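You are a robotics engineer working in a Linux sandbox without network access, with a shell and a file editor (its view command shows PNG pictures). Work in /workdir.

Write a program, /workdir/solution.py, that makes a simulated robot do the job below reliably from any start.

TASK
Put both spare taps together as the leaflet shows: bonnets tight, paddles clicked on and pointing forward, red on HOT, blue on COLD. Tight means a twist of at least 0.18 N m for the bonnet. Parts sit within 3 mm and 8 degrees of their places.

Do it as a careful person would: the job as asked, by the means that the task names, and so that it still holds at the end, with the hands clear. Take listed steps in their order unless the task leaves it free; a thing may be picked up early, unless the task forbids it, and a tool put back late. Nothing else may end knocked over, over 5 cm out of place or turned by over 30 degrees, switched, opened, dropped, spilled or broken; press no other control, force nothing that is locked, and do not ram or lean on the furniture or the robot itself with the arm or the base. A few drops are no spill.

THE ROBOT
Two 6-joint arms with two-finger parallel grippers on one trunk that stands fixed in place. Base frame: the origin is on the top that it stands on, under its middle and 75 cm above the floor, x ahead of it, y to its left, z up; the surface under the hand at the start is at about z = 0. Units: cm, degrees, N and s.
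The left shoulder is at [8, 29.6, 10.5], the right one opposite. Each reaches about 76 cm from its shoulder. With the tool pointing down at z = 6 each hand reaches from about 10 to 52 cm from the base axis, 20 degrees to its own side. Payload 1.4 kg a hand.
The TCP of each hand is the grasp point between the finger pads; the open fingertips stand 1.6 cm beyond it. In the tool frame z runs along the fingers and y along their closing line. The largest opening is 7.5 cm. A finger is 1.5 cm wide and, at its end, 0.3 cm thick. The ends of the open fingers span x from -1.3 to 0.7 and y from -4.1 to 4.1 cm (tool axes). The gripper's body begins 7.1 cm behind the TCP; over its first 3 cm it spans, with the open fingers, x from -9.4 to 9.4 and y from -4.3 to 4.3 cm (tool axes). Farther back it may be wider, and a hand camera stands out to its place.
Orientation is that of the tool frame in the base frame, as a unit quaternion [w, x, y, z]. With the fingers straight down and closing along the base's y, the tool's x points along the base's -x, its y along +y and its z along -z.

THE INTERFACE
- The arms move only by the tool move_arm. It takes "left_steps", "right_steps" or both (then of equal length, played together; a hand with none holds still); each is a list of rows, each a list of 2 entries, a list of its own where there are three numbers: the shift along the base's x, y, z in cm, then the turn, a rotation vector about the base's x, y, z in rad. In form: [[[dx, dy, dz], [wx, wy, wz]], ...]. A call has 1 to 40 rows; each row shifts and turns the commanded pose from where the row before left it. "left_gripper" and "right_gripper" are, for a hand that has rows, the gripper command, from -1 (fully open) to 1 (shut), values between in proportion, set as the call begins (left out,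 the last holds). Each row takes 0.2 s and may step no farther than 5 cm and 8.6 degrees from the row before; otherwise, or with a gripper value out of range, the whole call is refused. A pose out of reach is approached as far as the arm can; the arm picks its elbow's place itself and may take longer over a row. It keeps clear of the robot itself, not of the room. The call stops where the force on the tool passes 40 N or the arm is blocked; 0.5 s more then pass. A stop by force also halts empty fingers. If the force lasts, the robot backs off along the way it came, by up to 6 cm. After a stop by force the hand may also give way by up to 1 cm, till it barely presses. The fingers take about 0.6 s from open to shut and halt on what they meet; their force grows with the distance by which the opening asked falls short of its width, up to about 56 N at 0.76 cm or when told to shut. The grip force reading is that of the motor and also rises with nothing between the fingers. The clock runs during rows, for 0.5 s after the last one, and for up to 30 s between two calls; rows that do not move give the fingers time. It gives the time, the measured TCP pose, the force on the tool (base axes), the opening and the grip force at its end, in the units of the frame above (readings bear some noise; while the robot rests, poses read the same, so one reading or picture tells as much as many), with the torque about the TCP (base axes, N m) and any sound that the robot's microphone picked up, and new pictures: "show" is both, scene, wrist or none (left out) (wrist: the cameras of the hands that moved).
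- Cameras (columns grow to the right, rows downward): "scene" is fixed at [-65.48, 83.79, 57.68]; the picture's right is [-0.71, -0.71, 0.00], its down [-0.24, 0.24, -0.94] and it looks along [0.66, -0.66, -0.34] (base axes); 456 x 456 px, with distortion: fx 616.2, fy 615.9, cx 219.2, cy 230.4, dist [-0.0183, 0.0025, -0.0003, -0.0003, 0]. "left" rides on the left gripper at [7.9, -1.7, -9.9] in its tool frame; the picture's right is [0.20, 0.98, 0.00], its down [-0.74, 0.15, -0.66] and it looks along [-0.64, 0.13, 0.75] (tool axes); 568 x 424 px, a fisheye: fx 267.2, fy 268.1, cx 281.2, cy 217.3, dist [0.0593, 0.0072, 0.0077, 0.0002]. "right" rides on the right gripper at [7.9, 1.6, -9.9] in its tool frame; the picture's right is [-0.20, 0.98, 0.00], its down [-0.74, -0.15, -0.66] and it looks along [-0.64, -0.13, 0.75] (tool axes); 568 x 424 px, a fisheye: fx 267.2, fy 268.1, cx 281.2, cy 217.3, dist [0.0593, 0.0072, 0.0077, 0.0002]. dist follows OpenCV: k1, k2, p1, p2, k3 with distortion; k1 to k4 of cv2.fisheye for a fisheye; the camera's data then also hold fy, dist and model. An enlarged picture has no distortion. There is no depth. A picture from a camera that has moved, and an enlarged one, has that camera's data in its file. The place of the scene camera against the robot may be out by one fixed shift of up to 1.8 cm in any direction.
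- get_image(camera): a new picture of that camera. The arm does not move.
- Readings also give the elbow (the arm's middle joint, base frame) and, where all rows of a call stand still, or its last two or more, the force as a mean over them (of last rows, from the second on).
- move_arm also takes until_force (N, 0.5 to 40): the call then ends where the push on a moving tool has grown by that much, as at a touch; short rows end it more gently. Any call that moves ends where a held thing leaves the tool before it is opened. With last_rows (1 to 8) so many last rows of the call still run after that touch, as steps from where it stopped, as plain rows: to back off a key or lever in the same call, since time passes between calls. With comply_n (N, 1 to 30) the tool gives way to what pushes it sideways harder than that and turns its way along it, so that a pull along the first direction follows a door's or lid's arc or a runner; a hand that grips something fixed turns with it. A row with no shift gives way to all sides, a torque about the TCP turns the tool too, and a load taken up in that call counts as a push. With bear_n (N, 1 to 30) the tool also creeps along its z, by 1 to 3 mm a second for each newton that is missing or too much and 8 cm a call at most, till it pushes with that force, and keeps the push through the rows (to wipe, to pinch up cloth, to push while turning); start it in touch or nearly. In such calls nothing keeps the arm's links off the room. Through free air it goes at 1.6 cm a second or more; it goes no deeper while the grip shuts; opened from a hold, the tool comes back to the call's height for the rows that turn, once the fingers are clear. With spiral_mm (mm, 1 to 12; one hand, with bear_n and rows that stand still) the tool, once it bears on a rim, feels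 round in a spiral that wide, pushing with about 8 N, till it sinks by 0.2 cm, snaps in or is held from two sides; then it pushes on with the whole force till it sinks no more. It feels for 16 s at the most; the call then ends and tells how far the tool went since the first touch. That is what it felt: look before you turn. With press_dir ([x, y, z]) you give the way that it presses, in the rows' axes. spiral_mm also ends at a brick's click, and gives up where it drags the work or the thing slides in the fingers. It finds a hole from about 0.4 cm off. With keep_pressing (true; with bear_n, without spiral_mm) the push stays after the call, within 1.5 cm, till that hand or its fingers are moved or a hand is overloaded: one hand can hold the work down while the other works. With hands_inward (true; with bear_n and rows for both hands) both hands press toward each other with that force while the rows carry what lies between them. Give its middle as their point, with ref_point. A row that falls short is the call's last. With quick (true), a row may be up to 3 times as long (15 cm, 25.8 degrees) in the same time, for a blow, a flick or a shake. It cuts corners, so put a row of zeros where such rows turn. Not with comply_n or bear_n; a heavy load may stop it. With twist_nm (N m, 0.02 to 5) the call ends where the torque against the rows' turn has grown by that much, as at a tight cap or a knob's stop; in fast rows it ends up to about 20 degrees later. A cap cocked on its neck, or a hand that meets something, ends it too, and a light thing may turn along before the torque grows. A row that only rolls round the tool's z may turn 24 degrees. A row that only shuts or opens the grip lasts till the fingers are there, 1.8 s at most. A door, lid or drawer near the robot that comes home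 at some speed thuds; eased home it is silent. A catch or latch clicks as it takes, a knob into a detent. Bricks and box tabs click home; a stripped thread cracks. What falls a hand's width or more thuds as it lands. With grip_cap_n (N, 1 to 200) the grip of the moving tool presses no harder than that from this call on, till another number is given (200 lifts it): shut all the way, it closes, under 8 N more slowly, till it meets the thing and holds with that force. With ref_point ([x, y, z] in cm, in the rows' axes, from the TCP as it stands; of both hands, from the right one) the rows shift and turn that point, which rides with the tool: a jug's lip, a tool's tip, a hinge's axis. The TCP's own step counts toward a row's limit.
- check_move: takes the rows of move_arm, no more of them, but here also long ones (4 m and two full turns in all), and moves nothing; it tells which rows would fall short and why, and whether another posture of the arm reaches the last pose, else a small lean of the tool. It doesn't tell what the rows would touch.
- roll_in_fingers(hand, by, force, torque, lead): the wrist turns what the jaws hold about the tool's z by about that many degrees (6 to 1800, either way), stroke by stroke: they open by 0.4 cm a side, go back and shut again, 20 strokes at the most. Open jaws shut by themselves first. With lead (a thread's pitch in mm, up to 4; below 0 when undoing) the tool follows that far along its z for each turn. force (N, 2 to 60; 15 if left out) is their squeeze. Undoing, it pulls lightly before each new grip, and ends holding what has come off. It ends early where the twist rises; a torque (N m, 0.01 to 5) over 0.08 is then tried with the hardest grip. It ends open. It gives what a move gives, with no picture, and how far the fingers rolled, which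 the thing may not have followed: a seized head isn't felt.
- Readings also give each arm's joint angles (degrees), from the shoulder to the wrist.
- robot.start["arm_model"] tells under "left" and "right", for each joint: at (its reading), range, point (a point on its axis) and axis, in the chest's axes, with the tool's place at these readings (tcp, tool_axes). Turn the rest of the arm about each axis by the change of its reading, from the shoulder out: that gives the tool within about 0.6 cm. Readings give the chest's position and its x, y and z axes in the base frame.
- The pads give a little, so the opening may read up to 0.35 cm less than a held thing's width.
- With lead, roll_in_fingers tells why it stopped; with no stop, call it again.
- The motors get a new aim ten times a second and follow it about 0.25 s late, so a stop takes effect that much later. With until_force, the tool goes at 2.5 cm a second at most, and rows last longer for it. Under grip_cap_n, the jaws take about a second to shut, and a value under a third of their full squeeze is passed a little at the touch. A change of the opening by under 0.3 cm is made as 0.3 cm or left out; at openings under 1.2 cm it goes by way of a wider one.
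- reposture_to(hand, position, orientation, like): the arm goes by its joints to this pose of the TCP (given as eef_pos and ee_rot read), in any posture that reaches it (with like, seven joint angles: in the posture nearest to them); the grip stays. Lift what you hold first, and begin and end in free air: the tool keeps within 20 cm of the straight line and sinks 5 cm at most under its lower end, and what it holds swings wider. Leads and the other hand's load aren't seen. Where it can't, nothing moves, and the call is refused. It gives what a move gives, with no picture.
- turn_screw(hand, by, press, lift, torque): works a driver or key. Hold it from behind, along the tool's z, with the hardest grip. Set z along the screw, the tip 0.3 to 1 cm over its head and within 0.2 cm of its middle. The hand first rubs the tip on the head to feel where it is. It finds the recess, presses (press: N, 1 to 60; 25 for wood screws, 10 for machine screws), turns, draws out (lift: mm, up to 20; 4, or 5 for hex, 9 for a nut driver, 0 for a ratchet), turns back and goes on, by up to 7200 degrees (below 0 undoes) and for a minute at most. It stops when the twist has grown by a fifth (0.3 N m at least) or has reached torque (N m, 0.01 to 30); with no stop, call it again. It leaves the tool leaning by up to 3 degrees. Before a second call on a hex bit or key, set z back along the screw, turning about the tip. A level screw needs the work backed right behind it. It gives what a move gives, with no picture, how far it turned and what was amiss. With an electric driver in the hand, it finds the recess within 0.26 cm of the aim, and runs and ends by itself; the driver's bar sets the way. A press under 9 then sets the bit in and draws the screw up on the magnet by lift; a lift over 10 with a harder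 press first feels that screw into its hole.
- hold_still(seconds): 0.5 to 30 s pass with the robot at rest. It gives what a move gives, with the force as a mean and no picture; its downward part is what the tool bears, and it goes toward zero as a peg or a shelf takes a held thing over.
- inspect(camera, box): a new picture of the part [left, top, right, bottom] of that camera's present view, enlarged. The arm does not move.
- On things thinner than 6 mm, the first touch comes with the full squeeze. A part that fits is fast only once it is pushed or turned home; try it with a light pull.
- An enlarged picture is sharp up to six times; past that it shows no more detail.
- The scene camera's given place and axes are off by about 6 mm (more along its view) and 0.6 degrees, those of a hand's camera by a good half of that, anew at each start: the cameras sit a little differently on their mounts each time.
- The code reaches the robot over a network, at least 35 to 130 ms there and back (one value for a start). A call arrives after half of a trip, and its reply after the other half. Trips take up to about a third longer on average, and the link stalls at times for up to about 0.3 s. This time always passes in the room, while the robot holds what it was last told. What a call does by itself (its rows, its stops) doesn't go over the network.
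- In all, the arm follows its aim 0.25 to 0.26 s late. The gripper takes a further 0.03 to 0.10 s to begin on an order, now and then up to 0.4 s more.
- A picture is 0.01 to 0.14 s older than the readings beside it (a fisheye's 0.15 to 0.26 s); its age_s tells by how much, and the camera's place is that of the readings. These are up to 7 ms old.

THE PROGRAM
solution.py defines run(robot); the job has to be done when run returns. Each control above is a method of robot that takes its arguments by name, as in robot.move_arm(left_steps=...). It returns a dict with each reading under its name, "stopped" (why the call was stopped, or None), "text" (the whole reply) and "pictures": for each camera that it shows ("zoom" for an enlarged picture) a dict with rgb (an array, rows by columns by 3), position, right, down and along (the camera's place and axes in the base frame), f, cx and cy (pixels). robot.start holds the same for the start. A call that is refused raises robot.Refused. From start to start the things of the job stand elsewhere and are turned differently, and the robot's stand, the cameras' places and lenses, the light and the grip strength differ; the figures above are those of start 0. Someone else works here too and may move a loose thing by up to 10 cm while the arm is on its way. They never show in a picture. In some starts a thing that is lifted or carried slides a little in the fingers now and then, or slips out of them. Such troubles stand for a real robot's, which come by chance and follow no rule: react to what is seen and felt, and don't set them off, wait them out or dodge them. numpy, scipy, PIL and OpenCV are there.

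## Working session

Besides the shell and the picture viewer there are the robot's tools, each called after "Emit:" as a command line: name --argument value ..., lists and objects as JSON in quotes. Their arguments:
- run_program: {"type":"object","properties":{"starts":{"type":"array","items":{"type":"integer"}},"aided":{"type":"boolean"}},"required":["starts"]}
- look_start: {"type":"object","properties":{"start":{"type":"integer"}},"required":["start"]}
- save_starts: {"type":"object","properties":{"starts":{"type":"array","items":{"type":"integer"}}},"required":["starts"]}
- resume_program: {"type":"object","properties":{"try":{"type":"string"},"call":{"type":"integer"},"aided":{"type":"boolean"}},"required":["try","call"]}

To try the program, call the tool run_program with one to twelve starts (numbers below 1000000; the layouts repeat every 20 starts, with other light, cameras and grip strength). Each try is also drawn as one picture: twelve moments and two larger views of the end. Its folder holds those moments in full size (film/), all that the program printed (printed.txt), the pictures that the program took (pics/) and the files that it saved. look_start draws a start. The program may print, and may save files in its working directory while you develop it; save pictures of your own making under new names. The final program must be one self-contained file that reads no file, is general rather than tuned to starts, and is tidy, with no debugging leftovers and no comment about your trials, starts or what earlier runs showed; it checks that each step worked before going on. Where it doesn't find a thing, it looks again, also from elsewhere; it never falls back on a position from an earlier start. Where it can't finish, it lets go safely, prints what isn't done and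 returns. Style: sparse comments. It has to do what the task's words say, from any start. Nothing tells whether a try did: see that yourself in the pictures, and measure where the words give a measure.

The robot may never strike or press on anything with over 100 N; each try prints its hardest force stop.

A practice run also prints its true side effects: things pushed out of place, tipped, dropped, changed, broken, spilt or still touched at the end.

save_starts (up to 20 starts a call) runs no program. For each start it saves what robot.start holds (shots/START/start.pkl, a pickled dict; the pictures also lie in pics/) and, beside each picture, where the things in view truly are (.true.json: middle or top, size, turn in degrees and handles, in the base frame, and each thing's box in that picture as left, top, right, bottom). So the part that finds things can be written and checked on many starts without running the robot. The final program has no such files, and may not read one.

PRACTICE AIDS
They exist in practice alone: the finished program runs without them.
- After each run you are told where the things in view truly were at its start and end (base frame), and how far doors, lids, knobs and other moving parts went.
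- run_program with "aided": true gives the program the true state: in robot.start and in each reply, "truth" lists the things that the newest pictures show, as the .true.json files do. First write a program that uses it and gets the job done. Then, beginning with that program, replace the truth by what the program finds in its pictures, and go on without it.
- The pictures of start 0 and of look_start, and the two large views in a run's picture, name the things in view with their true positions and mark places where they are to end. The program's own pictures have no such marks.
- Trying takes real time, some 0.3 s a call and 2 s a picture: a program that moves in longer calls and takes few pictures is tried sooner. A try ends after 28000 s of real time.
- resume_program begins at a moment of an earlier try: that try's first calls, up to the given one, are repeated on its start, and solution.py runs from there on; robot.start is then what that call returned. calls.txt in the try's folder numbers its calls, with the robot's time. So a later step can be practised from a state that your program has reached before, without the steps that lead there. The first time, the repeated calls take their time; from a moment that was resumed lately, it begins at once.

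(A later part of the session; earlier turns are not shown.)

```bash
cd /workdir && cat src/d_arm.py
```

```text
# ---------------------------------------------------------------- arms

JOINTS = [0, 1, 3, 4, 5, 6]
UPPER, FORE, WRIST = 26.41, 25.22, (-4.4, 0, -16.63)
# An arm's unknowns: joint offsets, their slopes, sag at shoulder and elbow, the camera's mount,
# a shift in the base's axes, one in the tool's, and a nudge of the tool that holds only near one posture.
ARM_DOUBT = np.r_[np.full(6, 2.0 * DEG), np.full(6, 0.007), 0.1 * DEG, 0.3 * DEG,
                  0.4, 0.4, 0.6, np.full(3, 0.4 * DEG), np.full(3, 3.0), 0.2, 0.05, 0.05,
                  np.full(3, 0.1), np.full(3, 0.3 * DEG)]
MOUNT, LOCAL = np.s_[14:20], np.s_[26:32]


def tool_turn(yaw, pitch=0.0):
    """Fingers down, their backs toward yaw; a positive pitch lowers the camera's side."""
    return turn(yaw * UP) @ turn([0, -pitch, 0]) @ DOWN


def yaw_of(T):
    return wrap(heading(T[:3, 1]) - np.pi / 2)


def pitch_of(T):
    fingers = T[:3, 2] @ tool_turn(yaw_of(T))
    return np.arctan2(-fingers[0], fingers[2])


class Arm:
    """One arm: its joint model, corrected by the unknowns x, and its moves in true coordinates."""

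    def __init__(self, link, name):
        self.link, self.name, self.side = link, name, SIDE[name]
        model, chest = link.last["arm_model"][name], np.array(link.last["chest position"])
        self.at = np.array(model["at"])[JOINTS] * DEG
        self.range = np.array(model["range"])[JOINTS] * DEG
        self.points = np.array(model["point"])[JOINTS] + chest
        self.axes = unit(np.array(model["axis"])[JOINTS])
        self.tool = pose(turn(rotvec(np.array(model["tool_axes"]).T)), model["tcp"] + chest)
        self.base = self.points[0] * [1, 1, 0]
        along = unit([-0.6435, 0.1315 * self.side, 0.754])
        down = unit(np.cross(along, [0.2003 * self.side, 0.9797, 0]))
        self.drawn_mount = pose(np.array([np.cross(down, along), down, along]).T, (7.9, -1.645 * self.side, -9.95))
        self.lens = link.last["pictures"][name]
        self.x = np.zeros(len(ARM_DOUBT))
        self.x[13] = 0.3 * DEG
        self.held = None  # a Thing, in the tool's axes
        self.shut = False

    def chain(self, q):
        T, axes, points = np.eye(4), [], []
        for a, p, d in zip(self.axes, self.points, q - self.at):
            axes.append(T[:3, :3] @ a)
            points.append(T[:3, :3] @ p + T[:3, 3])
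            R = turn(a * d)
            T = T @ pose(R, p - R @ p)
        return T @ self.tool, np.array(axes), np.array(points)

    def true_joints(self, q, x):
        T, axes, points = self.chain(q)
        masses = np.array([1.2, 1.0, 0.5, 0.8])
        middles = np.array([points[1:3].mean(0), points[2:4].mean(0), points[4], apply(T, (0, 0, -10))])
        load = [masses[j - 1:] @ np.cross(middles[j - 1:] - points[j], -0.0981 * UP) @ axes[j] for j in (1, 2)]
        sag = np.r_[0, x[12] * (load[0] - 5), x[13] * (load[1] - 4.5), 0, 0, 0]
        return q + x[:6] + x[6:12] * (q - [0.5, 0.2, 1.6, 1.2, 1.57, 0.3]) + sag

    def true_pose(self, q, read, x=None):
        x = self.x if x is None else x
        T = self.chain(self.true_joints(q, x))[0] @ inv(self.chain(q)[0]) @ read
        return nudged(shifted(T, x[20:23] + T[:3, :3] @ x[23:26]), x[LOCAL])

    def mount(self, x=None):
        return nudged(self.drawn_mount, (self.x if x is None else x)[MOUNT])

    def angles(self, T):
        """The joint angles of the drawn arm for a pose; beyond its reach, the elbow's is out of range."""
        wrist = apply(T, WRIST) - self.base
        swing = heading(wrist)
        R = turn(-swing * UP) @ T[:3, :3]
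        pitch, aside = np.arctan2(-R[0, 2], -R[2, 2]), np.arcsin(np.clip(R[1, 2], -1, 1))
        roll = heading((turn([0, pitch, 0]) @ turn([aside, 0, 0])).T @ -R[:, 0])
        r = np.hypot(*wrist[:2]) + 7.4 * np.sin(pitch) - 2.0
        z = wrist[2] + 7.4 * np.cos(pitch) - self.points[1, 2]
        bend = (r * r + z * z - UPPER ** 2 - FORE ** 2) / (2 * UPPER * FORE)
        elbow = np.arccos(max(bend, -1)) if bend < 0.97 else -1.0
        shoulder = np.arctan2(r, z) - np.arctan2(FORE * np.sin(elbow), UPPER + FORE * np.cos(elbow))
        elbow += 13.74 * DEG
        return np.array([-self.side * swing, shoulder, elbow, pitch - shoulder - elbow + np.pi,
                         np.pi / 2 + self.side * aside, self.side * roll])

    def within(self, q, margin):
        return bool(np.all((q > self.range[:, 0] + margin) & (q < self.range[:, 1] - margin)))

    def reaches(self, T, margin=2.5 * DEG):
        return self.within(self.angles(shifted(T, -self.x[20:23])) - self.x[:6], margin)

    def solve(self, T):
        """The joint readings at which the tool truly stands at T."""
        T = nudged(T, -self.x[LOCAL])
        wanted = self.angles(shifted(T, -self.x[20:23] - T[:3, :3] @ self.x[23:26]))
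        q = wanted - self.x[:6]
        for _ in range(3):
            q = q + wanted - self.angles(self.chain(self.true_joints(q, self.x))[0])
        if not self.within(q, -DEG):
            raise Trouble(f"the {self.name} arm cannot reach {np.round(T[:3, 3], 1)}")
        return q

    def reading(self, key):
        return self.link.last[f"{self.name}_{key}"]

    @property
    def joints(self):
        return np.array(self.reading("joint angles"))[JOINTS] * DEG

    @property
    def read_pose(self):
        return pose(Rotation.from_quat(np.roll(self.reading("ee_rot"), -1)).as_matrix(), self.reading("eef_pos"))

    @property
    def pose(self):
        return self.true_pose(self.joints, self.read_pose)

    @property
    def opening(self):
        return self.reading("opening")

    def command(self, T):
        """The pose to ask for so that the tool truly stands at T."""
        return self.chain(self.solve(T))[0]

    def steps(self, commands):
        pairs = zip([self.read_pose] + commands, commands)
        return [(b[:3, 3] - a[:3, 3], rotvec(b[:3, :3] @ a[:3, :3].T)) for a, b in pairs]

    def rows(self, path):
        rows = []
        for shift, spin in self.steps([self.command(T) for T in path]):
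            n = int(max(norm(shift) / 4.5, norm(spin) / (8.3 * DEG))) + 1
            rows += [[(shift / n).tolist(), (spin / n).tolist()]] * n
        return rows

    def spares_itself(self, path):
        """Asks the robot whether a path, and the room round its end, is clear of its own body."""
        if min(self.polar(T)[1] for T in path) > 20:
            return True
        end = shifted(path[-1], -self.x[20:23])
        inward = unit((self.base - end[:3, 3]) * [1, 1, 0])
        around = [shifted(end, 0.7 * (inward + s * np.cross(UP, inward))) for s in (1, -1)]
        commands = [self.command(T) for T in path[::-1][::len(path) // 30 + 1][::-1]] + around
        rows = [[shift.tolist(), spin.tolist()] for shift, spin in self.steps(commands)]
        return "body" not in self.link.call("check_move", **{f"{self.name}_steps": rows})["text"]

    def play(self, rows, opening=None, rest=0, **options):
        rows = rows + [[[0, 0, 0], [0, 0, 0]]] * rest
        if opening is not None:
            self.shut = opening == 0
            options[f"{self.name}_gripper"] = float(np.clip(1 - opening / 3.75, -1, 1))
        for i in range(0, len(rows), 40):
            reply = self.link.call("move_arm", **{f"{self.name}_steps": rows[i:i + 40]}, **options)
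            if reply["stopped"]:
                break
        return reply

    def line(self, goal):
        return between(self.pose, goal)

    def polar(self, T):
        """A pose as swing, radius and height about the arm's base, yaw against the swing, and lean."""
        p = T[:3, 3] - self.base
        lean = rotvec(T[:3, :3] @ tool_turn(yaw_of(T)).T) @ turn(yaw_of(T) * UP)
        return np.r_[heading(p), np.hypot(*p[:2]), p[2], wrap(yaw_of(T) - heading(p)), lean]

    def unpolar(self, c):
        R = turn((c[0] + c[3]) * UP) @ turn(c[4:]) @ DOWN
        return pose(R, self.base + [c[1] * np.cos(c[0]), c[1] * np.sin(c[0]), c[2]])

    def arc(self, start, goal):
        a, b = self.polar(start), self.polar(goal)
        d = b - a
        span = np.hypot(norm(d[1:3]), d[0] * max(a[1], b[1]))
        n = int(max(span / 2.2, (abs(d[0] + d[3]) + norm(d[4:])) / (5.2 * DEG))) + 1
        return [self.unpolar(a + d * t * t * (3 - 2 * t)) for t in np.arange(1, n + 1) / n]

    def move(self, path, rest=1, **options):
        reply = self.play(self.rows(path), rest=rest, **options)
        if reply["stopped"]:
            if "asked" not in reply["stopped"]:
                raise Trouble(reply["stopped"].split(";")[0])
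        elif "bear_n" not in options and norm(self.pose[:3, 3] - path[-1][:3, 3]) > 2.0:
            raise Trouble(f"the {self.name} arm fell short")
        return reply

    def settle(self, goal, within=0.07):
        """Steps toward a pose till the fingertips rest there."""
        for _ in range(2):
            miss = gap(goal, self.pose)
            if norm(miss[:2]) < within and abs(miss[2]) < 2 * within and norm(miss[3:]) < 0.8 * DEG:
                break
            self.move(self.line(goal))

    def lower(self, path, force=4, enough=0.45):
        """Follows a path downward till something lastingly resists. Gives the height left to go."""
        for attempt in range(3):
            z = self.pose[2, 3]
            reply = self.move([T for T in path[:-1] if T[2, 3] < z] + path[-1:], rest=0, until_force=force)
            left = self.pose[2, 3] - path[-1][2, 3]
            if not reply["stopped"] or left < enough or (attempt and z - self.pose[2, 3] < 0.15):
                break
        return left

    def close(self, force):
        self.play([], opening=0, rest=8, grip_cap_n=force)

    def open(self, opening):
        self.play([], opening=opening, rest=4)
        self.held = None

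    def grips(self, kind):
        return 0.62 * kind.width - 0.1 < self.opening < kind.gape - 0.5

    def view(self, picture):
        return View(picture, self.pose @ self.mount(), placed(self.pose, hand_solids(self.opening)))

    @property
    def load(self):
        return placed(self.pose, self.held.solids) if self.held else []

    def look(self):
        return self.view(self.link.call("get_image", camera=self.name)["pictures"][self.name])

    def enlarge(self, frame):
        return self.view(self.link.call("inspect", camera=self.name, box=frame)["pictures"]["zoom"])

    def zoom(self, point, radius):
        """An enlarged view of what lies within a radius of a point."""
        wide = self.view(self.lens)
        half = min(max(44.0, radius * wide.scale(point)), 110.0)
        u, v = np.clip(wide.project(point), half, wide.size - half)
        return self.enlarge([int(u - half), int(v - half), int(u + half), int(v + half)])

    def eye_load(self):
        return self.zoom(apply(self.pose, self.held.middle), self.held.kind.radius + 0.9)


class Link:
    """The robot with its latest readings."""

    def __init__(self, robot):
        self.robot, self.last = robot, dict(robot.start)
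        self.snapped = False  # whether a paddle has been heard to snap on and not to pop off again

    def call(self, name, **arguments):
        try:
            reply = getattr(self.robot, name)(**arguments)
        except self.robot.Refused as refusal:
            raise Trouble(f"{name} was refused: {refusal}") from None
        if name != "check_move":
            self.last.update(reply)
        heard = str(reply.get("heard"))
        if "snap" in heard or "pop" in heard:
            self.snapped = "pop" not in heard
        return reply


class Calibration:
    """A Kalman filter over both arms' unknowns and the board's place (x, y, yaw)."""

    def __init__(self, arms):
        self.arms = arms
        self.place = np.zeros(3)
        self.P = np.diag(np.r_[ARM_DOUBT, ARM_DOUBT, 3.0, 3.0, 0.2] ** 2)
        for arm in arms:
            self.trust_fingertips(arm)

    @property
    def board(self):
        return pose(turn(self.place[2] * UP), (*self.place[:2], 0))

    def fix_board(self):
        """From now on the board stays where it is reckoned to be, and the arms' unknowns take up the rest."""
        self.P = self.P - self.P[:, -3:] @ np.linalg.solve(self.P[-3:, -3:], self.P[-3:])

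    def forget_nudge(self, arm):
        local = self.span(arm)[LOCAL]
        arm.x[LOCAL] = self.P[local] = self.P[:, local] = 0
        self.P[local, local] = ARM_DOUBT[LOCAL] ** 2

    def span(self, arm):
        n = len(ARM_DOUBT)
        return np.r_[np.arange(n) + n * self.arms.index(arm), np.arange(3) + 2 * n]

    def linearize(self, arm, model):
        x = np.r_[arm.x, self.place]
        T = model(x)
        H = np.zeros((6, len(self.P)))
        H[:, self.span(arm)] = np.array([gap(T, model(x + d * 1e-5)) for d in np.eye(len(x))]).T / 1e-5
        return T, H

    def update(self, H, miss, info, slack=(0,) * 6):
        info = np.linalg.solve(np.eye(6) + info * np.square(slack), info)
        gain = self.P @ H.T @ np.linalg.solve(np.eye(6) + info @ H @ self.P @ H.T, info)
        step = gain @ miss
        self.P = self.P - gain @ H @ self.P
        self.P = (self.P + self.P.T) / 2
        for arm in self.arms:
            arm.x = arm.x + step[self.span(arm)[:-3]]
        self.place = self.place + step[-3:]

    def trust_fingertips(self, arm):
        """In the middle of an arm's reach its fingertips lie near where they are read."""
        q = arm.solve(arm.unpolar(np.r_[-arm.side * 15 * DEG, 25, 5, 0, 0, 0, 0]))
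        read = arm.chain(q)[0]
        T, H = self.linearize(arm, lambda x: arm.true_pose(q, read, x[:-3]))
        self.update(H, gap(T, read), np.diag([8.0, 8.0, 8.0, 0, 0, 0]))

    def see_fingers(self, arm, views):
        """Finds the camera's mount from the outline of the open fingers."""
        _, H = self.linearize(arm, lambda x: inv(arm.mount(x[:-3])))
        shape, T = finger_outline(arm.opening), np.eye(4)
        for view in views:
            view.T, view.blocks = arm.mount(), []
        wide, *close = views
        tries = [shifted(T, d * unit(-wide.eye)) for d in (-0.8, -0.4, 0, 0.4, 0.8)]
        (shift, _), T = max(((wide.slide(shape, t, 24), t) for t in tries), key=lambda pair: pair[0][1])
        aim = wide.ray(wide.project(T[:3, 3]) + shift)
        T = pose(p=wide.eye + aim * norm(T[:3, 3] - wide.eye))
        spread = ARM_DOUBT[MOUNT] * [2, 2, 2, 1, 1, 1]
        T, info = fit([wide], shape, T, spread, (8, 5, 3, 2), prior=np.eye(4))
        if close:
            T, info = fit(close, shape, T, spread, (12, 8, 5, 4), prior=np.eye(4))
        support = min(view.support(shape, T, sigma=1.5) for view in close or [wide])
        if support > 0.4:
            self.update(H, gap(np.eye(4), T), info, np.r_[np.full(3, 0.01), np.full(3, 0.3 * DEG)])
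        return support

    def see_board(self, arm, view, shape, blocks=(), guess=None):
        """Fits the board's landmarks in a wide view and learns from them. Tells whether they fitted."""
        q, read = arm.joints, arm.read_pose

        def model(x):
            board = pose(turn(x[-1] * UP), (x[-3], x[-2], 0))
            return inv(arm.true_pose(q, read, x[:-3]) @ arm.mount(x[:-3])) @ board

        expected, H = self.linearize(arm, model)
        expected = view.T @ expected
        start = expected if guess is None else guess
        T, info = fit([view], shape, start, 4 * H @ self.P @ H.T, (12, 10, 8, 6, 4, 3, 2, 2), blocks, expected)
        agreement = view.agreement(shape, T, blocks)
        if len(agreement) < 25 or agreement.mean() < 0.55:
            return False
        self.update(H, gap(expected, T), info)
        view.T = arm.pose @ arm.mount()
        return True
```

```bash
cd /workdir && cat src/e_scene.py src/g_plan.py
```

```text
# ---------------------------------------------------------------- the scene

def skin(walls):
    """Points all over round walls."""
    return np.vstack([ring(r, z, 0.3)[:, :3] for r, z0, z1 in walls for z in np.linspace(z0, z1, int((z1 - z0) / 0.6) + 2)])


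class Kind:
    """A sort of thing. leans are those of its axis in the ways that it can rest; it rights itself from topple.

    The fingers hold it, width apart and with force, at the first of grips when it stands and at the second when it lies.
    Going onto a tap, its foot passes the height entry, halts at aim for the last looks, is safe to let go below
    guided, is lowered to release, and ends at seat.
    """

    def __init__(self, name, shape, tint, leans=(0,), topple=18, width=0.0, force=0, grips=(0, 0), heights=(0,) * 5):
        self.name, self.shape, self.tint = name, shape, tint
        self.leans, self.topple = np.array(leans) * DEG, topple * DEG
        self.width, self.force, self.grips = width, force, grips
        self.entry, self.aim, self.guided, self.release, self.seat = heights
        self.round, self.firm = shape is not PADDLE, shape not in (CUP, SPRING)
        edges = shape.fixed[:, :3]
        self.height = edges[:, 2].max()
        self.middle = (edges.min(0) + edges.max(0)) / 2
        self.radius = norm(edges - self.middle).max()
        self.skin = np.vstack([skin(shape.walls), edges[::3], (0, 0, 0)])
        self.least = 0.26 if shape.wiry else 0.55
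        self.gape = max(2.2, width + 1.1)

    def resting(self, R, point):
        """Its pose, turned by R, with its middle over a point and its lowest spot at that point's height."""
        return pose(R, point - np.r_[(R @ self.middle)[:2], (self.skin @ R[2]).min()])

    def settled(self, R, point):
        """Its pose once it has tipped from R into the nearest way to rest."""
        lean = angle(R[:, 2], UP)
        tip = self.leans[np.abs(self.leans - lean).argmin()] - lean
        return self.resting(turn(tip * unit(np.cross(UP, R[:, 2]))) @ R, point)

    def postures(self, leans, step=15 * DEG):
        for lean in leans:
            standing = self.round and abs(np.sin(lean)) < 0.1
            span = np.pi if self.name == "spring" else 2 * np.pi
            for yaw in [0.0] if standing else np.arange(0, span - 0.01, step):
                yield turn(yaw * UP) @ turn([0, lean, 0])


KINDS = {kind.name: kind for kind in (
    Kind("seal cup", CUP, "orange", (0, 90, 180), 18, 1.9, 6, (1.6, 1.15), (RIM, 7.5, 6.95, 6.6, 4.7)),
    Kind("valve stem", STEM, "plain", (0, 100.7), 6, 0.6, 15, (3.15, 3.0), (RIM, 7.0, 5.95, 5.4, 5.55)),
    Kind("spring", SPRING, "plain", (0, 90), 18, 1.2, 8, (1.0, 1.0), (9.95, 10.3, 8.5, 7.3, 6.95)),
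    Kind("bonnet", BONNET, "plain", (0, 90, 180), 18, 3.35, 25, (1.35, 1.4), (9.95, 8.4, 7.15, 6.6, 6.02)),
    Kind("red paddle", PADDLE, "red", (0, 164.4), 18, 1.8, 50, (0.72, 0.8), (9.95, 10.3, 9.15, 8.6, 8.7)),
    Kind("blue paddle", PADDLE, "blue", (0, 164.4), 18, 1.8, 50, (0.72, 0.8), (9.95, 10.3, 9.15, 8.6, 8.7)))}
STUDS = [(kind, pose(p=(-7.47, s * y, BOARD_TOP))) for s in (1, -1)
         for kind, y in ((Kind("socket", SOCKET, "green"), 19.45), (Kind("peg", PEG, "green"), 24.95))]


class Thing:
    """score is how well its edges met a picture's on average; evidence also counts how many did, trust all sightings."""

    def __init__(self, kind, T, score=1.0, evidence=0.0):
        self.kind, self.T, self.score, self.evidence = kind, T, score, evidence
        self.trust, self.misses = evidence, 0

    @property
    def middle(self):
        return apply(self.T, self.kind.middle)

    @property
    def solids(self):
        return placed(self.T, self.kind.shape.solids)

    def same(self, other):
        return self.kind is other.kind and norm(self.middle - other.middle) < 0.8 + self.kind.radius / 2


def strongest(things):
    return max(filter(None, things), key=lambda thing: thing.evidence, default=None)


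HOLDER_SKIN = np.vstack(
    [rectangle(-5, 5, -10, 10, z, 0.5, ANY)[:, :3] for z in (1.0, PLATE_TOP)]
    + [rectangle(2.9, 3.8, -8.5, 8.5, z, 0.5, ANY)[:, :3] for z in np.linspace(2.5, 5.85, 5)]
    + [at + np.vstack([skin([(1.35, 4.2, RIM), (1.65, 5.75, 6.05), (0.55, 2.6, 4.2)]),
                       rectangle(1.3, 3, -0.7, 0.7, 5.6, 0.4, ANY)[:, :3]]) for at in TAPS.values()])
BOARD_SKIN = rectangle(-12.5, 12.5, -28.95, 28.95, BOARD_TOP, 0.35, ANY)[:, :3]
CAMERA = np.array([(7.9 - 0.65 * a + 0.76 * b, y, -9.95 + 0.76 * a + 0.65 * b)
                   for a in (1.0, -2.6) for b in (1.4, -1.4) for y in (3.3, -3.3)])
STALK = np.array(list(itertools.product((-7.5, 0), (-2.9, 2.9), (-10, -15))))
PALM_CORNERS = np.array(list(itertools.product((-9.4, 1.1), (-4.5, 4.5), (-10, -4.85))))
BODY = [PALM, hull(CAMERA), hull(np.vstack([STALK, CAMERA[4:]]))]
# What the arms keep off, in the board's axes: the leaning leaflet, the dispenser, its paddles, the wall.
KEEP_OFF = [hull([(x, y, z) for y in (-99, 99) for z in (0, 60) for x in (13.3 + 0.45 * z, 99)]),
            box(14.7, 99, 19.5, 99, -9, 99), box(12.5, 99, 28.5, 47.5, 17.5, 99), box(-99, 99, -99, -62, -9, 99)]
HOVER, LOW_HOVER = 4.5, 3.0


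@functools.cache
def finger_sweep(narrow, wide):
    return [hull(np.vstack([(np.array(p) + [0, o / 2, 0]) * [1, s, 1] for o in (narrow, wide)]))
            for p in FINGER_PARTS for s in (1, -1)]


class Scene:
    """What is known to stand on the table."""

    def __init__(self, calibration):
        self.calibration = calibration
        self.holder_on_board = np.eye(4)
        self.things = []
        self.ghosts = []  # sightings that a closer look did not bear out
        self.fitted = {name: [] for name in TAPS}

    @property
    def board(self):
        return self.calibration.board

    @property
    def holder(self):
        return self.board @ self.holder_on_board

    def tap(self, name):
        return self.holder @ pose(p=TAPS[name])

    def on_robot(self, points):
        """Which points of the table lie under the trunk or the arms' feet."""
        x, y = points[..., 0], np.abs(points[..., 1])
        return (x < 6.5) | ((x < 10.8) & (np.abs(y - 30) < 11))

    def seat(self, kind, name, height=None):
        return self.tap(name) @ pose(turn(np.pi * UP), (0, 0, kind.seat if height is None else height))

    def built(self):
        return [Thing(kind, self.seat(kind, name)) for name in TAPS for kind in self.fitted[name]]

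    def enter(self, thing, close):
        """Adds a sighting. It replaces what was thought to be there if it is from close by or clearer."""
        if thing.score < thing.kind.least + 0.15 and any(map(thing.same, self.ghosts)):
            return
        twins = [t for t in self.things if thing.same(t) or norm(t.middle - thing.middle) < 1.0]
        best = thing if close else strongest([thing, *twins])
        same = [t for t in (thing, *twins) if t.kind is best.kind]
        best.trust, best.misses = sum(t.trust for t in same), max(t.misses for t in same)
        self.things = [t for t in self.things if t not in twins] + [best]

    def likeliest(self, kind, count):
        things = [t for t in self.things if t.kind is kind and t.misses < 3]
        return sorted(things, key=lambda t: -t.trust / (1 + t.misses))[:count]

    def studs(self):
        return [Thing(kind, self.board @ T) for kind, T in STUDS]

    def landmarks(self):
        return Landmarks([TAG, moved(self.holder_on_board, LABELS)], solids=placed(self.holder_on_board, HOLDER_SOLIDS[1:]))

    def blocks(self):
        """The holder and what is fitted to it, as solids."""
        return placed(self.holder, HOLDER_SOLIDS) + [s for thing in self.built() for s in thing.solids]

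    def mouth(self, name, tap):
        """A tap's open body and what is fitted to it, as solids."""
        parts = [placed(shifted(tap, kind.seat * UP), kind.shape.solids) for kind in self.fitted[name]]
        return sum(parts, placed(tap, TAP_WALL))

    def obstacles(self, skip=None):
        things = [t for t in self.things + self.built() + self.studs() if t is not skip]
        fixed = [apply(self.holder, HOLDER_SKIN), apply(self.board, BOARD_SKIN)]
        return np.vstack(fixed + [apply(t.T, t.kind.skin) for t in things])

    def floor(self, points, grow=0.0):
        on_board = np.all(np.abs(apply(inv(self.board), points)[..., :2]) < np.add((12.5, 28.95), grow), -1)
        on_holder = np.all(np.abs(apply(inv(self.holder), points)[..., :2]) < np.add((5, 10), grow), -1)
        return np.where(on_holder, PLATE_TOP, BOARD_TOP * on_board)

    def grounded(self, point):
        return np.r_[point[:2], self.floor(point)]

    def bounds(self, arm, T):
        """The least clearance of a hand and wrist at T from the floor, the other arm's foot and the surroundings."""
        wrist = apply(T, WRIST)
        across = unit(np.cross(UP, wrist - arm.base))
        motor = wrist + 9.3 * unit(np.cross(T[:3, 2], across))
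        corners = np.vstack([apply(T, np.vstack([PALM_CORNERS, CAMERA])),
                             [motor + 3 * d for d in (across, -across, T[:3, 2], -T[:3, 2])]])
        return min(clearance(apply(inv(self.board), corners), KEEP_OFF), (corners[:, 2] - self.floor(corners, 0.5)).min() - 0.3,
                   norm(corners[:, :2] - arm.base[:2] * [1, -1]).min() - 8)

    def room(self, arm, T, points, fingers, load=()):
        """The least clearance of a hand at T, and of its load, from the points and the bounds."""
        room, near = min(self.bounds(arm, T), 2.0), apply(inv(T), points)
        near = near[(np.abs(near[:, 1]) < 7) & (np.abs(near[:, 0]) < 13) & (near[:, 2] < 8)]
        if not len(near):
            return room
        return min(room, clearance(near, [*fingers, *load]), clearance(near, BODY) - 0.4)

    def above(self, arm, T, rise=HOVER):
        """A pose raised by rise, or as far as the arm's reach and the bounds allow."""
        least = min(self.bounds(arm, T), 0.3) - 0.01
        raised = (shifted(T, d * UP) for d in np.arange(rise, 0, -0.3))
        return next((U for U in raised if arm.reaches(U, DEG) and self.bounds(arm, U) >= least), T)

# ---------------------------------------------------------------- planning

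RELAY = 1.0
PITCHES = np.array([0, 15, -15, 30, -31, 46]) * DEG
SKEWS = np.array([0, 15, -15, 30, -30, 75, -75, 90]) * DEG
FINGERTIP = np.array([(0.68, 0, 1.55), (-0.58, 0, 1.55)])
# A pose G of an arm with a part held in it: to pick that up, to fit it on a tap, or to put it down.
Step = collections.namedtuple("Step", "cost arm G held tap source", defaults=(None, None))


class Router:
    """Finds clear paths."""

    def __init__(self, scene):
        self.scene = scene

    def route(self, arm, goal, opening):
        """A clear path to a pose, as low as the things on the way allow."""
        start, points, fingers = arm.pose, self.scene.obstacles(), finger_sweep(0.0, round(opening, 1))
        load, hang = [], 1.7
        if arm.held:
            load, hang = arm.held.solids, max(hang, apply(arm.held.T, arm.held.kind.skin)[:, 2].max())
        ends = [self.scene.room(arm, T, points, fingers, load) for T in (start, goal)]
        ways = self.ways(arm, start, goal)
        for margin, way, level in itertools.product((1.0, 0.3), ways, (6.3, 9, 12.3)):
            near = way is ways[0] and norm(goal[:2, 3] - start[:2, 3]) < 2.5
            path = self.lifted(arm, way, 0.0 if near else level + hang)
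            needed = [min(margin, *(end - 0.1 + 0.15 * margin * norm(T[:2, 3] - E[:2, 3]) for end, E in zip(ends, (start, goal))))
                      for T in path]
            if path and all(self.scene.room(arm, T, points, fingers, load) >= n for T, n in zip(path, needed)):
                if arm.spares_itself(path):
                    return path
        raise Trouble(f"the {arm.name} arm finds no clear way")

    def ways(self, arm, start, goal):
        """The arc between two poses, the same bowed in and out, and a way with the hand drawn in for the swing."""
        arc = [start] + arm.arc(start, goal)
        bulge = np.sin(np.linspace(0, np.pi, len(arc))) ** 2
        bowed = [[arm.unpolar(arm.polar(T) - b * np.r_[0, tuck, 0, 0, 0, lean * DEG, 0]) for T, b in zip(arc, bulge)]
                 for tuck, lean in ((6, 8), (-5, 0))]
        stops = [start, *(arm.unpolar(np.r_[c[0], 19, c[2:4], 0, 0, 0]) for c in map(arm.polar, (start, goal))), goal]
        return [arc, *bowed, sum(map(arm.arc, stops, stops[1:]), [start])]

    def lifted(self, arm, way, z):
        """A way raised toward a height, as far as the arm reaches."""
        path = []
        for T in way:
            T = self.scene.above(arm, T, z - T[2, 3])
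            T = next((U for U in (shifted(T, -d * UP) for d in (0, 0.4, 1, 2)) if arm.reaches(U, DEG)), None)
            if T is None:
                return []
            path.append(T)
        return between(way[0], path[0]) + path[1:] + between(path[-1], way[-1])

    def lookout(self, arm, point, roll=0.0):
        """A pose from which the hand's camera sees a point clear of the fingers."""
        yaw, points = heading(point - arm.base) + roll, self.scene.obstacles()
        for pitch, z in itertools.product(np.array([0, 12, 24, 36]) * DEG, (16, 14)):
            R = tool_turn(yaw, pitch)
            lens = R @ arm.drawn_mount[:3, 3]
            reach = (z + lens[2]) * np.tan(pitch + 20 * DEG)
            c = arm.polar(pose(R, np.r_[point[:2] - reach * np.array([np.cos(yaw), np.sin(yaw)]) - lens[:2], z]))
            T = arm.unpolar(np.r_[c[0], max(c[1], 20.5), c[2:]])
            if c[1] < 31 and arm.reaches(T) and self.scene.room(arm, T, points, finger_sweep(0.0, 7.5)) > 1:
                return T
        return None


def holds(thing, yaws, skews):
    """The ways to hold a resting part: tool poses, each with the part in the tool's axes and a cost."""
    kind, T = thing.kind, thing.T
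    lean = angle(T[:3, 2], UP)
    standing = np.sin(lean) < 0.5
    if not kind.round:
        level = T[:3, :3] @ turn([0, 0 if lean < 1 else -kind.leans[1], 0])
        frames = [(T, level @ turn(np.pi * UP), 0.0), (T, level, 1.5)]
    elif standing:
        frames = [(pose(turn(yaw * UP) @ turn([0, np.pi * (lean > 1), 0]), T[:3, 3]), turn(yaw * UP), 0.0) for yaw in yaws]
        skews = [0]
    else:
        ends = [(T[:3, 2], T[:3, 3])] + [(-T[:3, 2], apply(T, kind.height * UP))] * kind.shape.wiry
        frames = []
        for (axis, foot), s in itertools.product(ends, (1, -1)):
            level = turn(heading(s * axis) * UP)
            frames.append((pose(level @ turn([0, s * angle(axis, UP), 0]), foot), level, 0.0))
    for (T, level, cost), pitch, skew in itertools.product(frames, PITCHES, skews):
        R = level @ tool_turn(skew, pitch)
        anchor = (0.5 * np.sin(pitch) * standing - 0.25 * (cost > 0), 0, 1.15)
        grip = kind.middle[2] if abs(skew) > 1 else kind.grips[int(lean > 0.8)]
        G = pose(R, apply(T, grip * UP) - R @ anchor)
        yield G, Thing(kind, inv(G) @ T), cost + abs(pitch) / (20 * DEG) + 2 * (skew != 0)


def askew(held):
    """Whether a part lies across the fingers, so that it can only be put down again."""
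    return abs(held.T[1, 2 * held.kind.round]) > 0.2


def simplest(steps):
    """The best of the Steps that steps(relays) gives, with no more relays than it takes to get an easy one."""
    found = []
    for relays in range(4):
        found += filter(None, steps(relays))
        if found and (relays or min(step.cost for step in found) < 5):
            return min(found, key=lambda step: step.cost)
    raise Trouble("no way found to get the part onto a tap")


class Plan:
    """Finds how a part gets onto one of some taps, by way of as few places to put it down as possible."""

    def __init__(self, scene, arms, kind, taps, source=None, setbacks=0):
        self.scene, self.arms, self.kind, self.taps, self.source = scene, arms, kind, taps, source
        self.least = 0.0 if setbacks < 4 else -0.15
        self.whim, self.dice = min(0.6 * setbacks, 2.0), np.random.default_rng(setbacks)
        self.points = scene.obstacles(skip=source)
        self.blocks = scene.blocks()
        self.fingers = finger_sweep(kind.width, kind.gape)
        self.known = {}

    def remembered(self, find, arm, thing, relays):
        key = (find.__name__, arm, relays, *np.round(thing.T[:3].ravel() * 12))
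            self.known[key] = find(arm, thing, relays)

    def strain(self, arm, G):
        """How far a pose lies from the arm's comfort; infinite out of reach. After setbacks, chance varies the choice."""
        p = G[:3, 3] - arm.base
        radius, roll = np.hypot(*p[:2]), abs(wrap(yaw_of(G) - heading(p)))
        if radius > 56 or not arm.reaches(G):
            return np.inf
        stretch = max(radius - 32, 20 - radius, 0) / 8
        return 0.5 * roll + 3 * max(roll - 100 * DEG, 0) + stretch + self.whim * self.dice.random()

    def tip_height(self, G):
        tips = apply(G, np.vstack([FINGERTIP + [0, y * self.kind.gape / 2, 0] for y in (1, -1)]))
        return (tips[:, 2] - self.scene.floor(tips)).min()

    def off_floor(self, G):
        return shifted(G, np.clip(0.15 - self.tip_height(G), 0, 0.55) * UP)

    def squeeze(self, arm, G, rise=LOW_HOVER):
        """How tight the straight way down to a pose is; infinite where it is barred or out of reach."""
        room = self.tip_height(G) + 0.6
        if room < 0.66 or not arm.reaches(shifted(G, rise * UP)):
            return np.inf
        for up in (0, rise / 2, rise):
            room = min(room, self.scene.room(arm, shifted(G, up * UP), self.points, self.fingers))
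            if room < self.least:
                return np.inf
        return 5 * max(0.65 - room, 0)

    def cheapest(self, options, price, more=0.05):
        """The best Step that price makes of the options. Each begins with its cost so far; more is sure to be added."""
        best = None
        for cost, *option in sorted(options, key=lambda option: option[0]):
            if cost >= (best.cost - more if best else np.inf):
                break
            step = price(cost, *option)
            if step and step.cost < (best.cost if best else np.inf):
                if self.spared(step):
                    best = step
        return best

    def spared(self, step):
        return step.arm.spares_itself([self.scene.above(step.arm, step.G), step.G][step.tap is not None:])

    def pickup(self, arm, thing, relays):
        """The best grasp of a resting part, with one arm or (None) either."""
        def price(cost, arm, G, held):
            width = self.kind.gape - 0.6 if askew(held) else self.kind.width + 0.05
            own = clearance(apply(held.T, self.kind.skin), finger_sweep(width, self.kind.gape))
            if own < -0.04 or not (relays or self.remembered(self.onward, arm, held, 0)):
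                return None
            part, G = G @ held.T, self.off_floor(G)
            held = Thing(self.kind, inv(G) @ part)
            cost += self.squeeze(arm, G)
            onward = cost < np.inf and self.remembered(self.onward, arm, held, relays)
            if not onward:
                return None
            eyes = [apply(G, arm.drawn_mount[:3, 3]) + up * UP for up in (0, HOVER)]
            unseen = sum(hidden(thing.middle[None], eye, self.blocks, 0.6)[0] for eye in eyes)
            return Step(cost + onward.cost + 3 * unseen, arm, G, held, source=thing)

        options, skews = [], SKEWS if relays and thing is self.source else [0]
        for hand in [arm] if arm else self.arms:
            yaws = heading(thing.middle - hand.base) + np.arange(-120, 121, 15) * DEG
            options += [(cost + self.strain(hand, G), hand, G, held) for G, held, cost in holds(thing, yaws, skews)]
        return self.cheapest(options, price, 0.3 + (RELAY + 2) * relays)

    def onward(self, arm, held, relays):
        return self.putdown(arm, held, relays) if relays else self.fitting(arm, held)

    def fitting(self, arm, held):
        """The best pose that holds a part over a tap, at the height where it is let go."""
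        def price(cost, G, name):
            cost += self.squeeze(arm, shifted(G, 0.5 * UP), kind.entry + 0.2 - kind.release)
            return Step(cost, arm, G, held, name)

        # A stem that has lain cannot be stood up on the board, so it goes in with the hand tipped far over.
        kind, options = self.kind, []
        pitch = np.arctan2(-held.T[0, 2], -held.T[2, 2]) / DEG
        if askew(held) or not (-62 if kind.shape is STEM else -22) < pitch < 22:
            return None
        for name in self.taps:
            seat = self.scene.seat(kind, name, kind.release)
            yaws = heading(seat[:3, 3] - arm.base) + np.pi + np.arange(-120, 121, 15) * DEG if kind.round else [0]
            for G in (seat @ pose(turn(yaw * UP)) @ inv(held.T) for yaw in yaws):
                options.append((1.6 * self.strain(arm, G) + 3 * (pitch < -22), G, name))
        return self.cheapest(options, price)

    def spots(self):
        """Free places on the board, the roomiest first."""
        x, y = np.meshgrid(np.arange(-10, 9, 1.0), np.arange(-26, 26.1, 1.0))
        keep = ((x > -9) | (np.abs(y) > 7)) & (np.maximum(np.abs(x) + 2, np.abs(y) - 3) > 7)
        spots = apply(self.scene.board, np.c_[x[keep], y[keep], np.full(keep.sum(), BOARD_TOP)])
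        room = cKDTree(self.points[self.points[:, 2] > 0.6, :2]).query(spots[:, :2])[0] - self.kind.radius
        chosen = []
        for i in np.argsort(-room):
            if room[i] > 1.0 and min(norm(spots[i] - arm.base) for arm in self.arms) > 22 and all(norm(spots[i] - spot) > 3.9 for spot, _ in chosen):
                chosen.append((spots[i], 0.3 * max(3.5 - room[i], 0)))
        return chosen

    def rests(self, arm, held):
        """The ways to put a held part down: a cost, the tool's pose, and the part as it will rest."""
        kind = self.kind
        for lean in {*kind.leans, *(-kind.leans * kind.round)}:
            posture = turn([0, lean, 0])
            R = posture @ held.T[:3, :3].T
            pitch = pitch_of(pose(R))
            short = np.clip(pitch, PITCHES.min(), PITCHES.max() + 3 * DEG) - pitch
            tipped = R @ turn([0, -short, 0]) @ held.T[:3, :3]
            # A paddle stood on the tip of its blade falls right side up.
            topple = 88 * DEG if not kind.round and lean == 0 and tipped[2, 0] < 0 else kind.topple
            if abs(short) > topple or abs(R[2, 1]) > 0.2:
                continue
            for (spot, cost), yaw in itertools.product(self.spots, np.arange(0, 360, 30) * DEG):
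                spin = turn(yaw * UP)
                G = kind.resting(spin @ tipped, spot) @ inv(held.T)
                plain = kind.round and abs(np.sin(lean)) < 0.1
                rest = Thing(kind, kind.resting(posture if plain else spin @ posture, spot))
                reach = min(norm(spot - self.scene.tap(name)[:3, 3]) for name in self.taps)
                yield cost + self.strain(arm, G) + reach / 25 + abs(short) / topple + (abs(lean) > 0.1), G, rest

    def putdown(self, arm, held, relays):
        """A good place to put a held part down, from which it gets on with one relay less (any place, at -1)."""
        def price(cost, G, rest):
            G = self.off_floor(G)
            cost += RELAY + self.squeeze(arm, G)
            onward = cost < np.inf and (relays < 0 or self.remembered(self.pickup, None, rest, relays - 1))
            return onward and Step(cost + getattr(onward, "cost", 0), arm, G, held)

        return self.cheapest(self.rests(arm, held), price, RELAY + 1.0)
```

```bash
cd /workdir && sed -n 1,260p src/h_job.py
```

```text
# ---------------------------------------------------------------- looking round

FRAMES = ([88, 2, 296, 210], [272, 2, 480, 210], [180, 150, 388, 358])


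class Explorer:
    """Moves the arms about, keeps them calibrated, and finds the parts."""

    def __init__(self, robot):
        self.link = Link(robot)
        self.arms = [Arm(self.link, name) for name in ("right", "left")]
        self.calibration = Calibration(self.arms)
        self.scene = Scene(self.calibration)
        self.router = Router(self.scene)
        self.sightings = {arm: 0 for arm in self.arms}
        self.sweeps = 0
        self.lost = None  # where a part that has gone missing was last

    def perch(self, arm, swing, radius=21.0, z=16.0, roll=0):
        """An upright pose, swung by so many degrees toward the other arm."""
        return arm.unpolar(np.r_[-arm.side * swing * DEG, radius, z, roll * DEG, 0, 0, 0])

    def park(self, arm):
        goal = self.perch(arm, -22, z=14.5)
        if norm(arm.pose[:3, 3] - goal[:3, 3]) > 3:
            arm.move(self.router.route(arm, goal, arm.opening))

    def travel(self, arm, goal, opening=None):
        for other in self.arms:
            if other is not arm:
                self.park(other)
        arm.move(self.router.route(arm, goal, max(arm.opening, opening or 0)), rest=2, opening=opening)

    def rise(self, arm, by=HOVER):
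        arm.move(arm.line(self.scene.above(arm, arm.pose, by)))

    def learn(self, arm):
        """Corrects the arm's model by a look at the board."""
        self.calibration.forget_nudge(arm)
        view, landmarks = arm.look(), self.scene.landmarks()
        blocks = arm.load
        see = functools.partial(self.calibration.see_board, arm, view, landmarks, blocks)
        if any(self.sightings.values()):
            settled = self.sightings[arm] > 1
            fitted = (settled and see()) or see(swivel(view, landmarks, self.scene.board, 22 if settled else 45, blocks))
        else:
            match, guess = find_labels(view, (28, -5), (12, 35))
            if match < 0.5:
                return False
            self.calibration.place = np.r_[guess[:2, 3], heading(guess[:3, 0])]
            fitted = see(guess)
        self.sightings[arm] += fitted
        self.follow_holder(view, blocks)
        return fitted

    def follow_holder(self, view, blocks):
        """Finds the holder anew if its labels are not where they were."""
        labels, holder = Shape([LABELS]), self.scene.holder
        agreement = view.agreement(labels, holder, blocks + self.scene.blocks()[1:])
        if len(agreement) > 90 and agreement.mean() < 0.3:
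            match, guess = find_labels(view, holder[:2, 3], (12, 12))
            if match > 0.5:
                T = fit([view], labels, guess, [0.5, 0.5, 0.001, 0.001, 0.001, 0.05], (6, 4, 3, 2), blocks)[0]
                self.scene.holder_on_board = inv(self.scene.board) @ T

    def check_camera(self, arm):
        """Finds how the camera sits on the hand, with the table behind the open fingers."""
        for swing in (-10, 10, -25, 25):
            arm.move(arm.arc(arm.pose, self.perch(arm, swing, z=14.5)), rest=2, opening=7.5)
            views = [arm.look()] + [arm.zoom(apply(arm.pose, (0, s * 3.75, 0.3)), 2.4) for s in (1, -1)]
            if self.calibration.see_fingers(arm, views) > 0.4:
                return
        raise Trouble(f"the {arm.name} camera does not show the fingers")

    def find_board(self):
        for arm in self.arms:
            for swing in (45, 20, 65, -5, -25):
                arm.move(arm.arc(arm.pose, self.perch(arm, swing)), rest=2)
                if self.learn(arm):
                    return
            arm.move(arm.arc(arm.pose, self.perch(arm, -10, z=14.5)))
        raise Trouble("the tap holder is nowhere to be seen")

    def calibrate(self):
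        if not any(self.sightings.values()):
            for arm in self.arms:
                self.check_camera(arm)
            self.find_board()
        for arm in self.arms:
            x, y, _ = apply(self.scene.holder, (-3.5, 0, 0))
            point = np.array([x, np.clip(y, arm.base[1] - 26, arm.base[1] + 26), 0])
            for roll in (0, 35, -35, 15, -15, 50, -50):
                goal = self.router.lookout(arm, point, roll * DEG) if self.sightings[arm] < 3 else None
                if goal is not None:
                    self.travel(arm, goal)
                    self.learn(arm)
        self.calibration.fix_board()

    def sweep(self, cells, least):
        """Yields enlarged views till they have covered the cells, as far as the cameras can."""
        options, roll = [], (0, 30, -30, 55, -55)[self.sweeps % 5]
        self.sweeps += 1
        perches = [(swing, 20.5, 16) for swing in range(-45, 91, 15)] + [(swing, 28, 14.5) for swing in range(-45, 76, 15)]
        for arm, perch in itertools.product(self.arms, perches):
            T = self.perch(arm, *perch, roll)
            if arm.reaches(T) and self.scene.room(arm, T, self.scene.obstacles(), finger_sweep(0.0, 7.5)) > 1:
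                view = View(arm.lens, T @ arm.mount(), placed(T, hand_solids(7.5)))
                uv = view.project(cells)
                shown = ~hidden(cells, view.eye, view.blocks + self.scene.blocks(), 0.4)
                options.append((arm, T, [shown & np.all((uv > np.add(f[:2], 12)) & (uv < np.subtract(f[2:], 12)), 1) for f in FRAMES]))
        unseen, chosen = np.ones(len(cells), bool), []
        while options:
            arm, T, covers = max(options, key=lambda option: (np.any(option[2], 0) & unseen).sum())
            frames = [f for f, cover in zip(FRAMES, covers) if (cover & unseen).sum() >= least]
            if not frames:
                break
            chosen.append((arm, T, frames))
            unseen &= ~np.any(covers, 0)
        chosen.sort(key=lambda c: (-c[0].side, c[0].polar(c[1])[0]))
        for arm, T, frames in chosen:
            self.travel(arm, T, 7.5)
            self.learn(arm)
            for frame in frames:
                yield arm.enlarge(frame)

    def zone(self, beyond=0):
        """Points a little above the board and the table round it."""
        x, y = np.meshgrid(np.arange(-15 - beyond, 13.5, 1.5), np.arange(-33 - beyond, 41 + beyond, 1.5))
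        cells = apply(self.scene.board, np.c_[x.ravel(), y.ravel(), np.zeros(x.size)])
        cells[:, 2] = self.scene.floor(cells) + 0.8
        return cells[~self.scene.on_robot(cells) & ((cells[:, 2] < PLATE_TOP) | (beyond > 0))]

    def survey(self, cells, least, wanted=None, count=0):
        """Maps the parts among the cells, or stops when it knows of so many of a wanted kind."""
        for view in self.sweep(cells, least):
            for thing in sight(view, self.scene, wanted):
                self.scene.enter(thing, close=False)
            if wanted and len(self.scene.likeliest(wanted, count)) == count:
                return

    def glance(self, arm, point):
        """Brings the map up to date round a point below the hand."""
        view = arm.zoom(point, 5.5)
        view.blocks += arm.load
        for thing in sight(view, self.scene):
            if thing.score > thing.kind.least + 0.05:
                former = [relocate(view, self.scene, t, 0.6) for t in self.scene.things if t.same(thing)]
                self.scene.enter(strongest([thing, *former]), close=True)

    def relocate(self, arm, thing, reach):
        """Measures a part below the hand anew. One that has gone is struck off the map."""
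        seen = relocate(arm.zoom(thing.middle, thing.kind.radius + reach + 0.6), self.scene, thing, reach)
        if seen is None:
            self.scene.things.remove(thing)
            self.scene.ghosts.append(thing)
            self.lost = thing.middle
            raise Trouble(f"the {thing.kind.name} is not where it was")
        thing.T = seen.T


# ---------------------------------------------------------------- the job

def off_rim(G):
    """A pose raised till the fingertips clear the taps' rims."""
    return shifted(G, max(0, RIM + 0.15 - apply(G, FINGERTIP)[:, 2].min()) * UP)


class Job(Explorer):
    def __init__(self, robot):
        super().__init__(robot)
        self.tight = set()
        self.disturbed = set()  # taps from which a part has been lifted again
        self.setbacks, self.patience = 0, 50

    def lacking(self, kind):
        taps = {"red paddle": ["HOT"], "blue paddle": ["COLD"]}.get(kind.name, TAPS)
        return [name for name in taps if kind not in self.scene.fitted[name]]

    def due(self):
        return next(filter(self.lacking, KINDS.values()), None)

    def plan(self, kind, source=None):
        return Plan(self.scene, self.arms, kind, self.lacking(kind), source, self.setbacks)

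    def choose(self, things, arm=None):
        plans = [(self.plan(thing.kind, thing), thing) for thing in things]
        try:
            return simplest(lambda relays: [plan.pickup(arm, thing, relays) for plan, thing in plans])
        except Trouble:
            for thing in things:
                thing.misses += 2
            raise

    def take(self, kind):
        """Picks up the part of a kind that is easiest to get onto a tap."""
        _, arm, G, _, _, thing = self.choose(self.scene.likeliest(kind, len(self.lacking(kind))))
        self.travel(arm, self.scene.above(arm, G), kind.gape)
        self.learn(arm)
        self.glance(arm, thing.middle)
        thing = next(filter(thing.same, self.scene.things), None)
        if thing is None:
            raise Trouble(f"what looked like a {kind.name} is something else")
        self.relocate(arm, thing, 0.5)
        _, _, G, held, _, _ = self.choose([thing], arm)
        if np.abs(gap(arm.pose, self.scene.above(arm, G)) * [1, 1, 1, 8, 8, 8]).max() > 1:
            self.travel(arm, self.scene.above(arm, G))
            self.learn(arm)
        grasp = inv(thing.T) @ G
        thing.misses += 1
        arm.move(between(arm.pose, shifted(G, LOW_HOVER * UP)) + [shifted(G, 2 * UP)])
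        self.relocate(arm, thing, 0.4)
        self.grasp(arm, thing.T @ grasp, held)
        self.scene.things.remove(thing)
        self.lift(arm)

    def grasp(self, arm, G, held):
        """Lowers the open fingers round a part and shuts them."""
        kind = held.kind
        if arm.lower([shifted(G, 1.3 * UP), G], 5) > 0.45:
            raise Trouble(f"something is in the way of the fingers at the {kind.name}")
        arm.settle(G, 0.12)
        arm.close(kind.force)
        if not arm.grips(kind):
            raise Trouble(f"the fingers missed the {kind.name}")
        arm.held = Thing(kind, shifted(held.T, gap(arm.pose, G)[:3] * [1, 0, 1]))

    def lift(self, arm):
        find_held(arm.eye_load(), arm, lifted=False)
        self.rise(arm)

    def put_down(self, step):
        arm, kind, T = step.arm, step.held.kind, step.G @ step.held.T
        spot = self.scene.grounded(apply(T, kind.middle))
        self.travel(arm, self.scene.above(arm, step.G))
        self.learn(arm)
        self.glance(arm, spot)
        if any(norm((t.middle - spot)[:2]) < t.kind.radius / 2 + kind.radius + 0.5 for t in self.scene.things):
            raise Trouble(f"the place for the {kind.name} is taken")
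        find_held(arm.eye_load(), arm, lifted=True)
        G = T @ inv(arm.held.T)
        if not arm.grips(kind) or arm.lower([shifted(G, 3 * UP), shifted(G, 0.8 * UP), shifted(G, -0.15 * UP)], 3) > 1.5:
            raise Trouble(f"the {kind.name} could not be put down")
        arm.open(kind.gape)
        self.scene.enter(Thing(kind, kind.settled(T[:3, :3], spot), evidence=200), close=True)
        self.rise(arm)

    def set_aside(self, arm):
        plan = Plan(self.scene, self.arms, arm.held.kind, TAPS, setbacks=self.setbacks)
        self.put_down(simplest(lambda relays: [plan.putdown(arm, arm.held, -1)]))

    def sight_tap(self, arm, name, tap):
        """Measures the held part and the tap below it in one view. Gives the tap's pose."""
        kind = arm.held.kind
        low, high = apply(tap, 5.8 * UP), apply(arm.pose @ arm.held.T, kind.middle * [1, 1, 2])
        view = arm.zoom((low + high) / 2, 0.36 * norm(high - low) + 1.6)
        if not (arm.grips(kind) and find_held(view, arm, lifted=True)):
            arm.held.misses += 2
            raise Trouble(f"the {kind.name} does not sit in the fingers as it should")
        tap = find_tap(view, self.scene, name, shifted(tap, -tap[2, 3] * UP), arm.load)
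```

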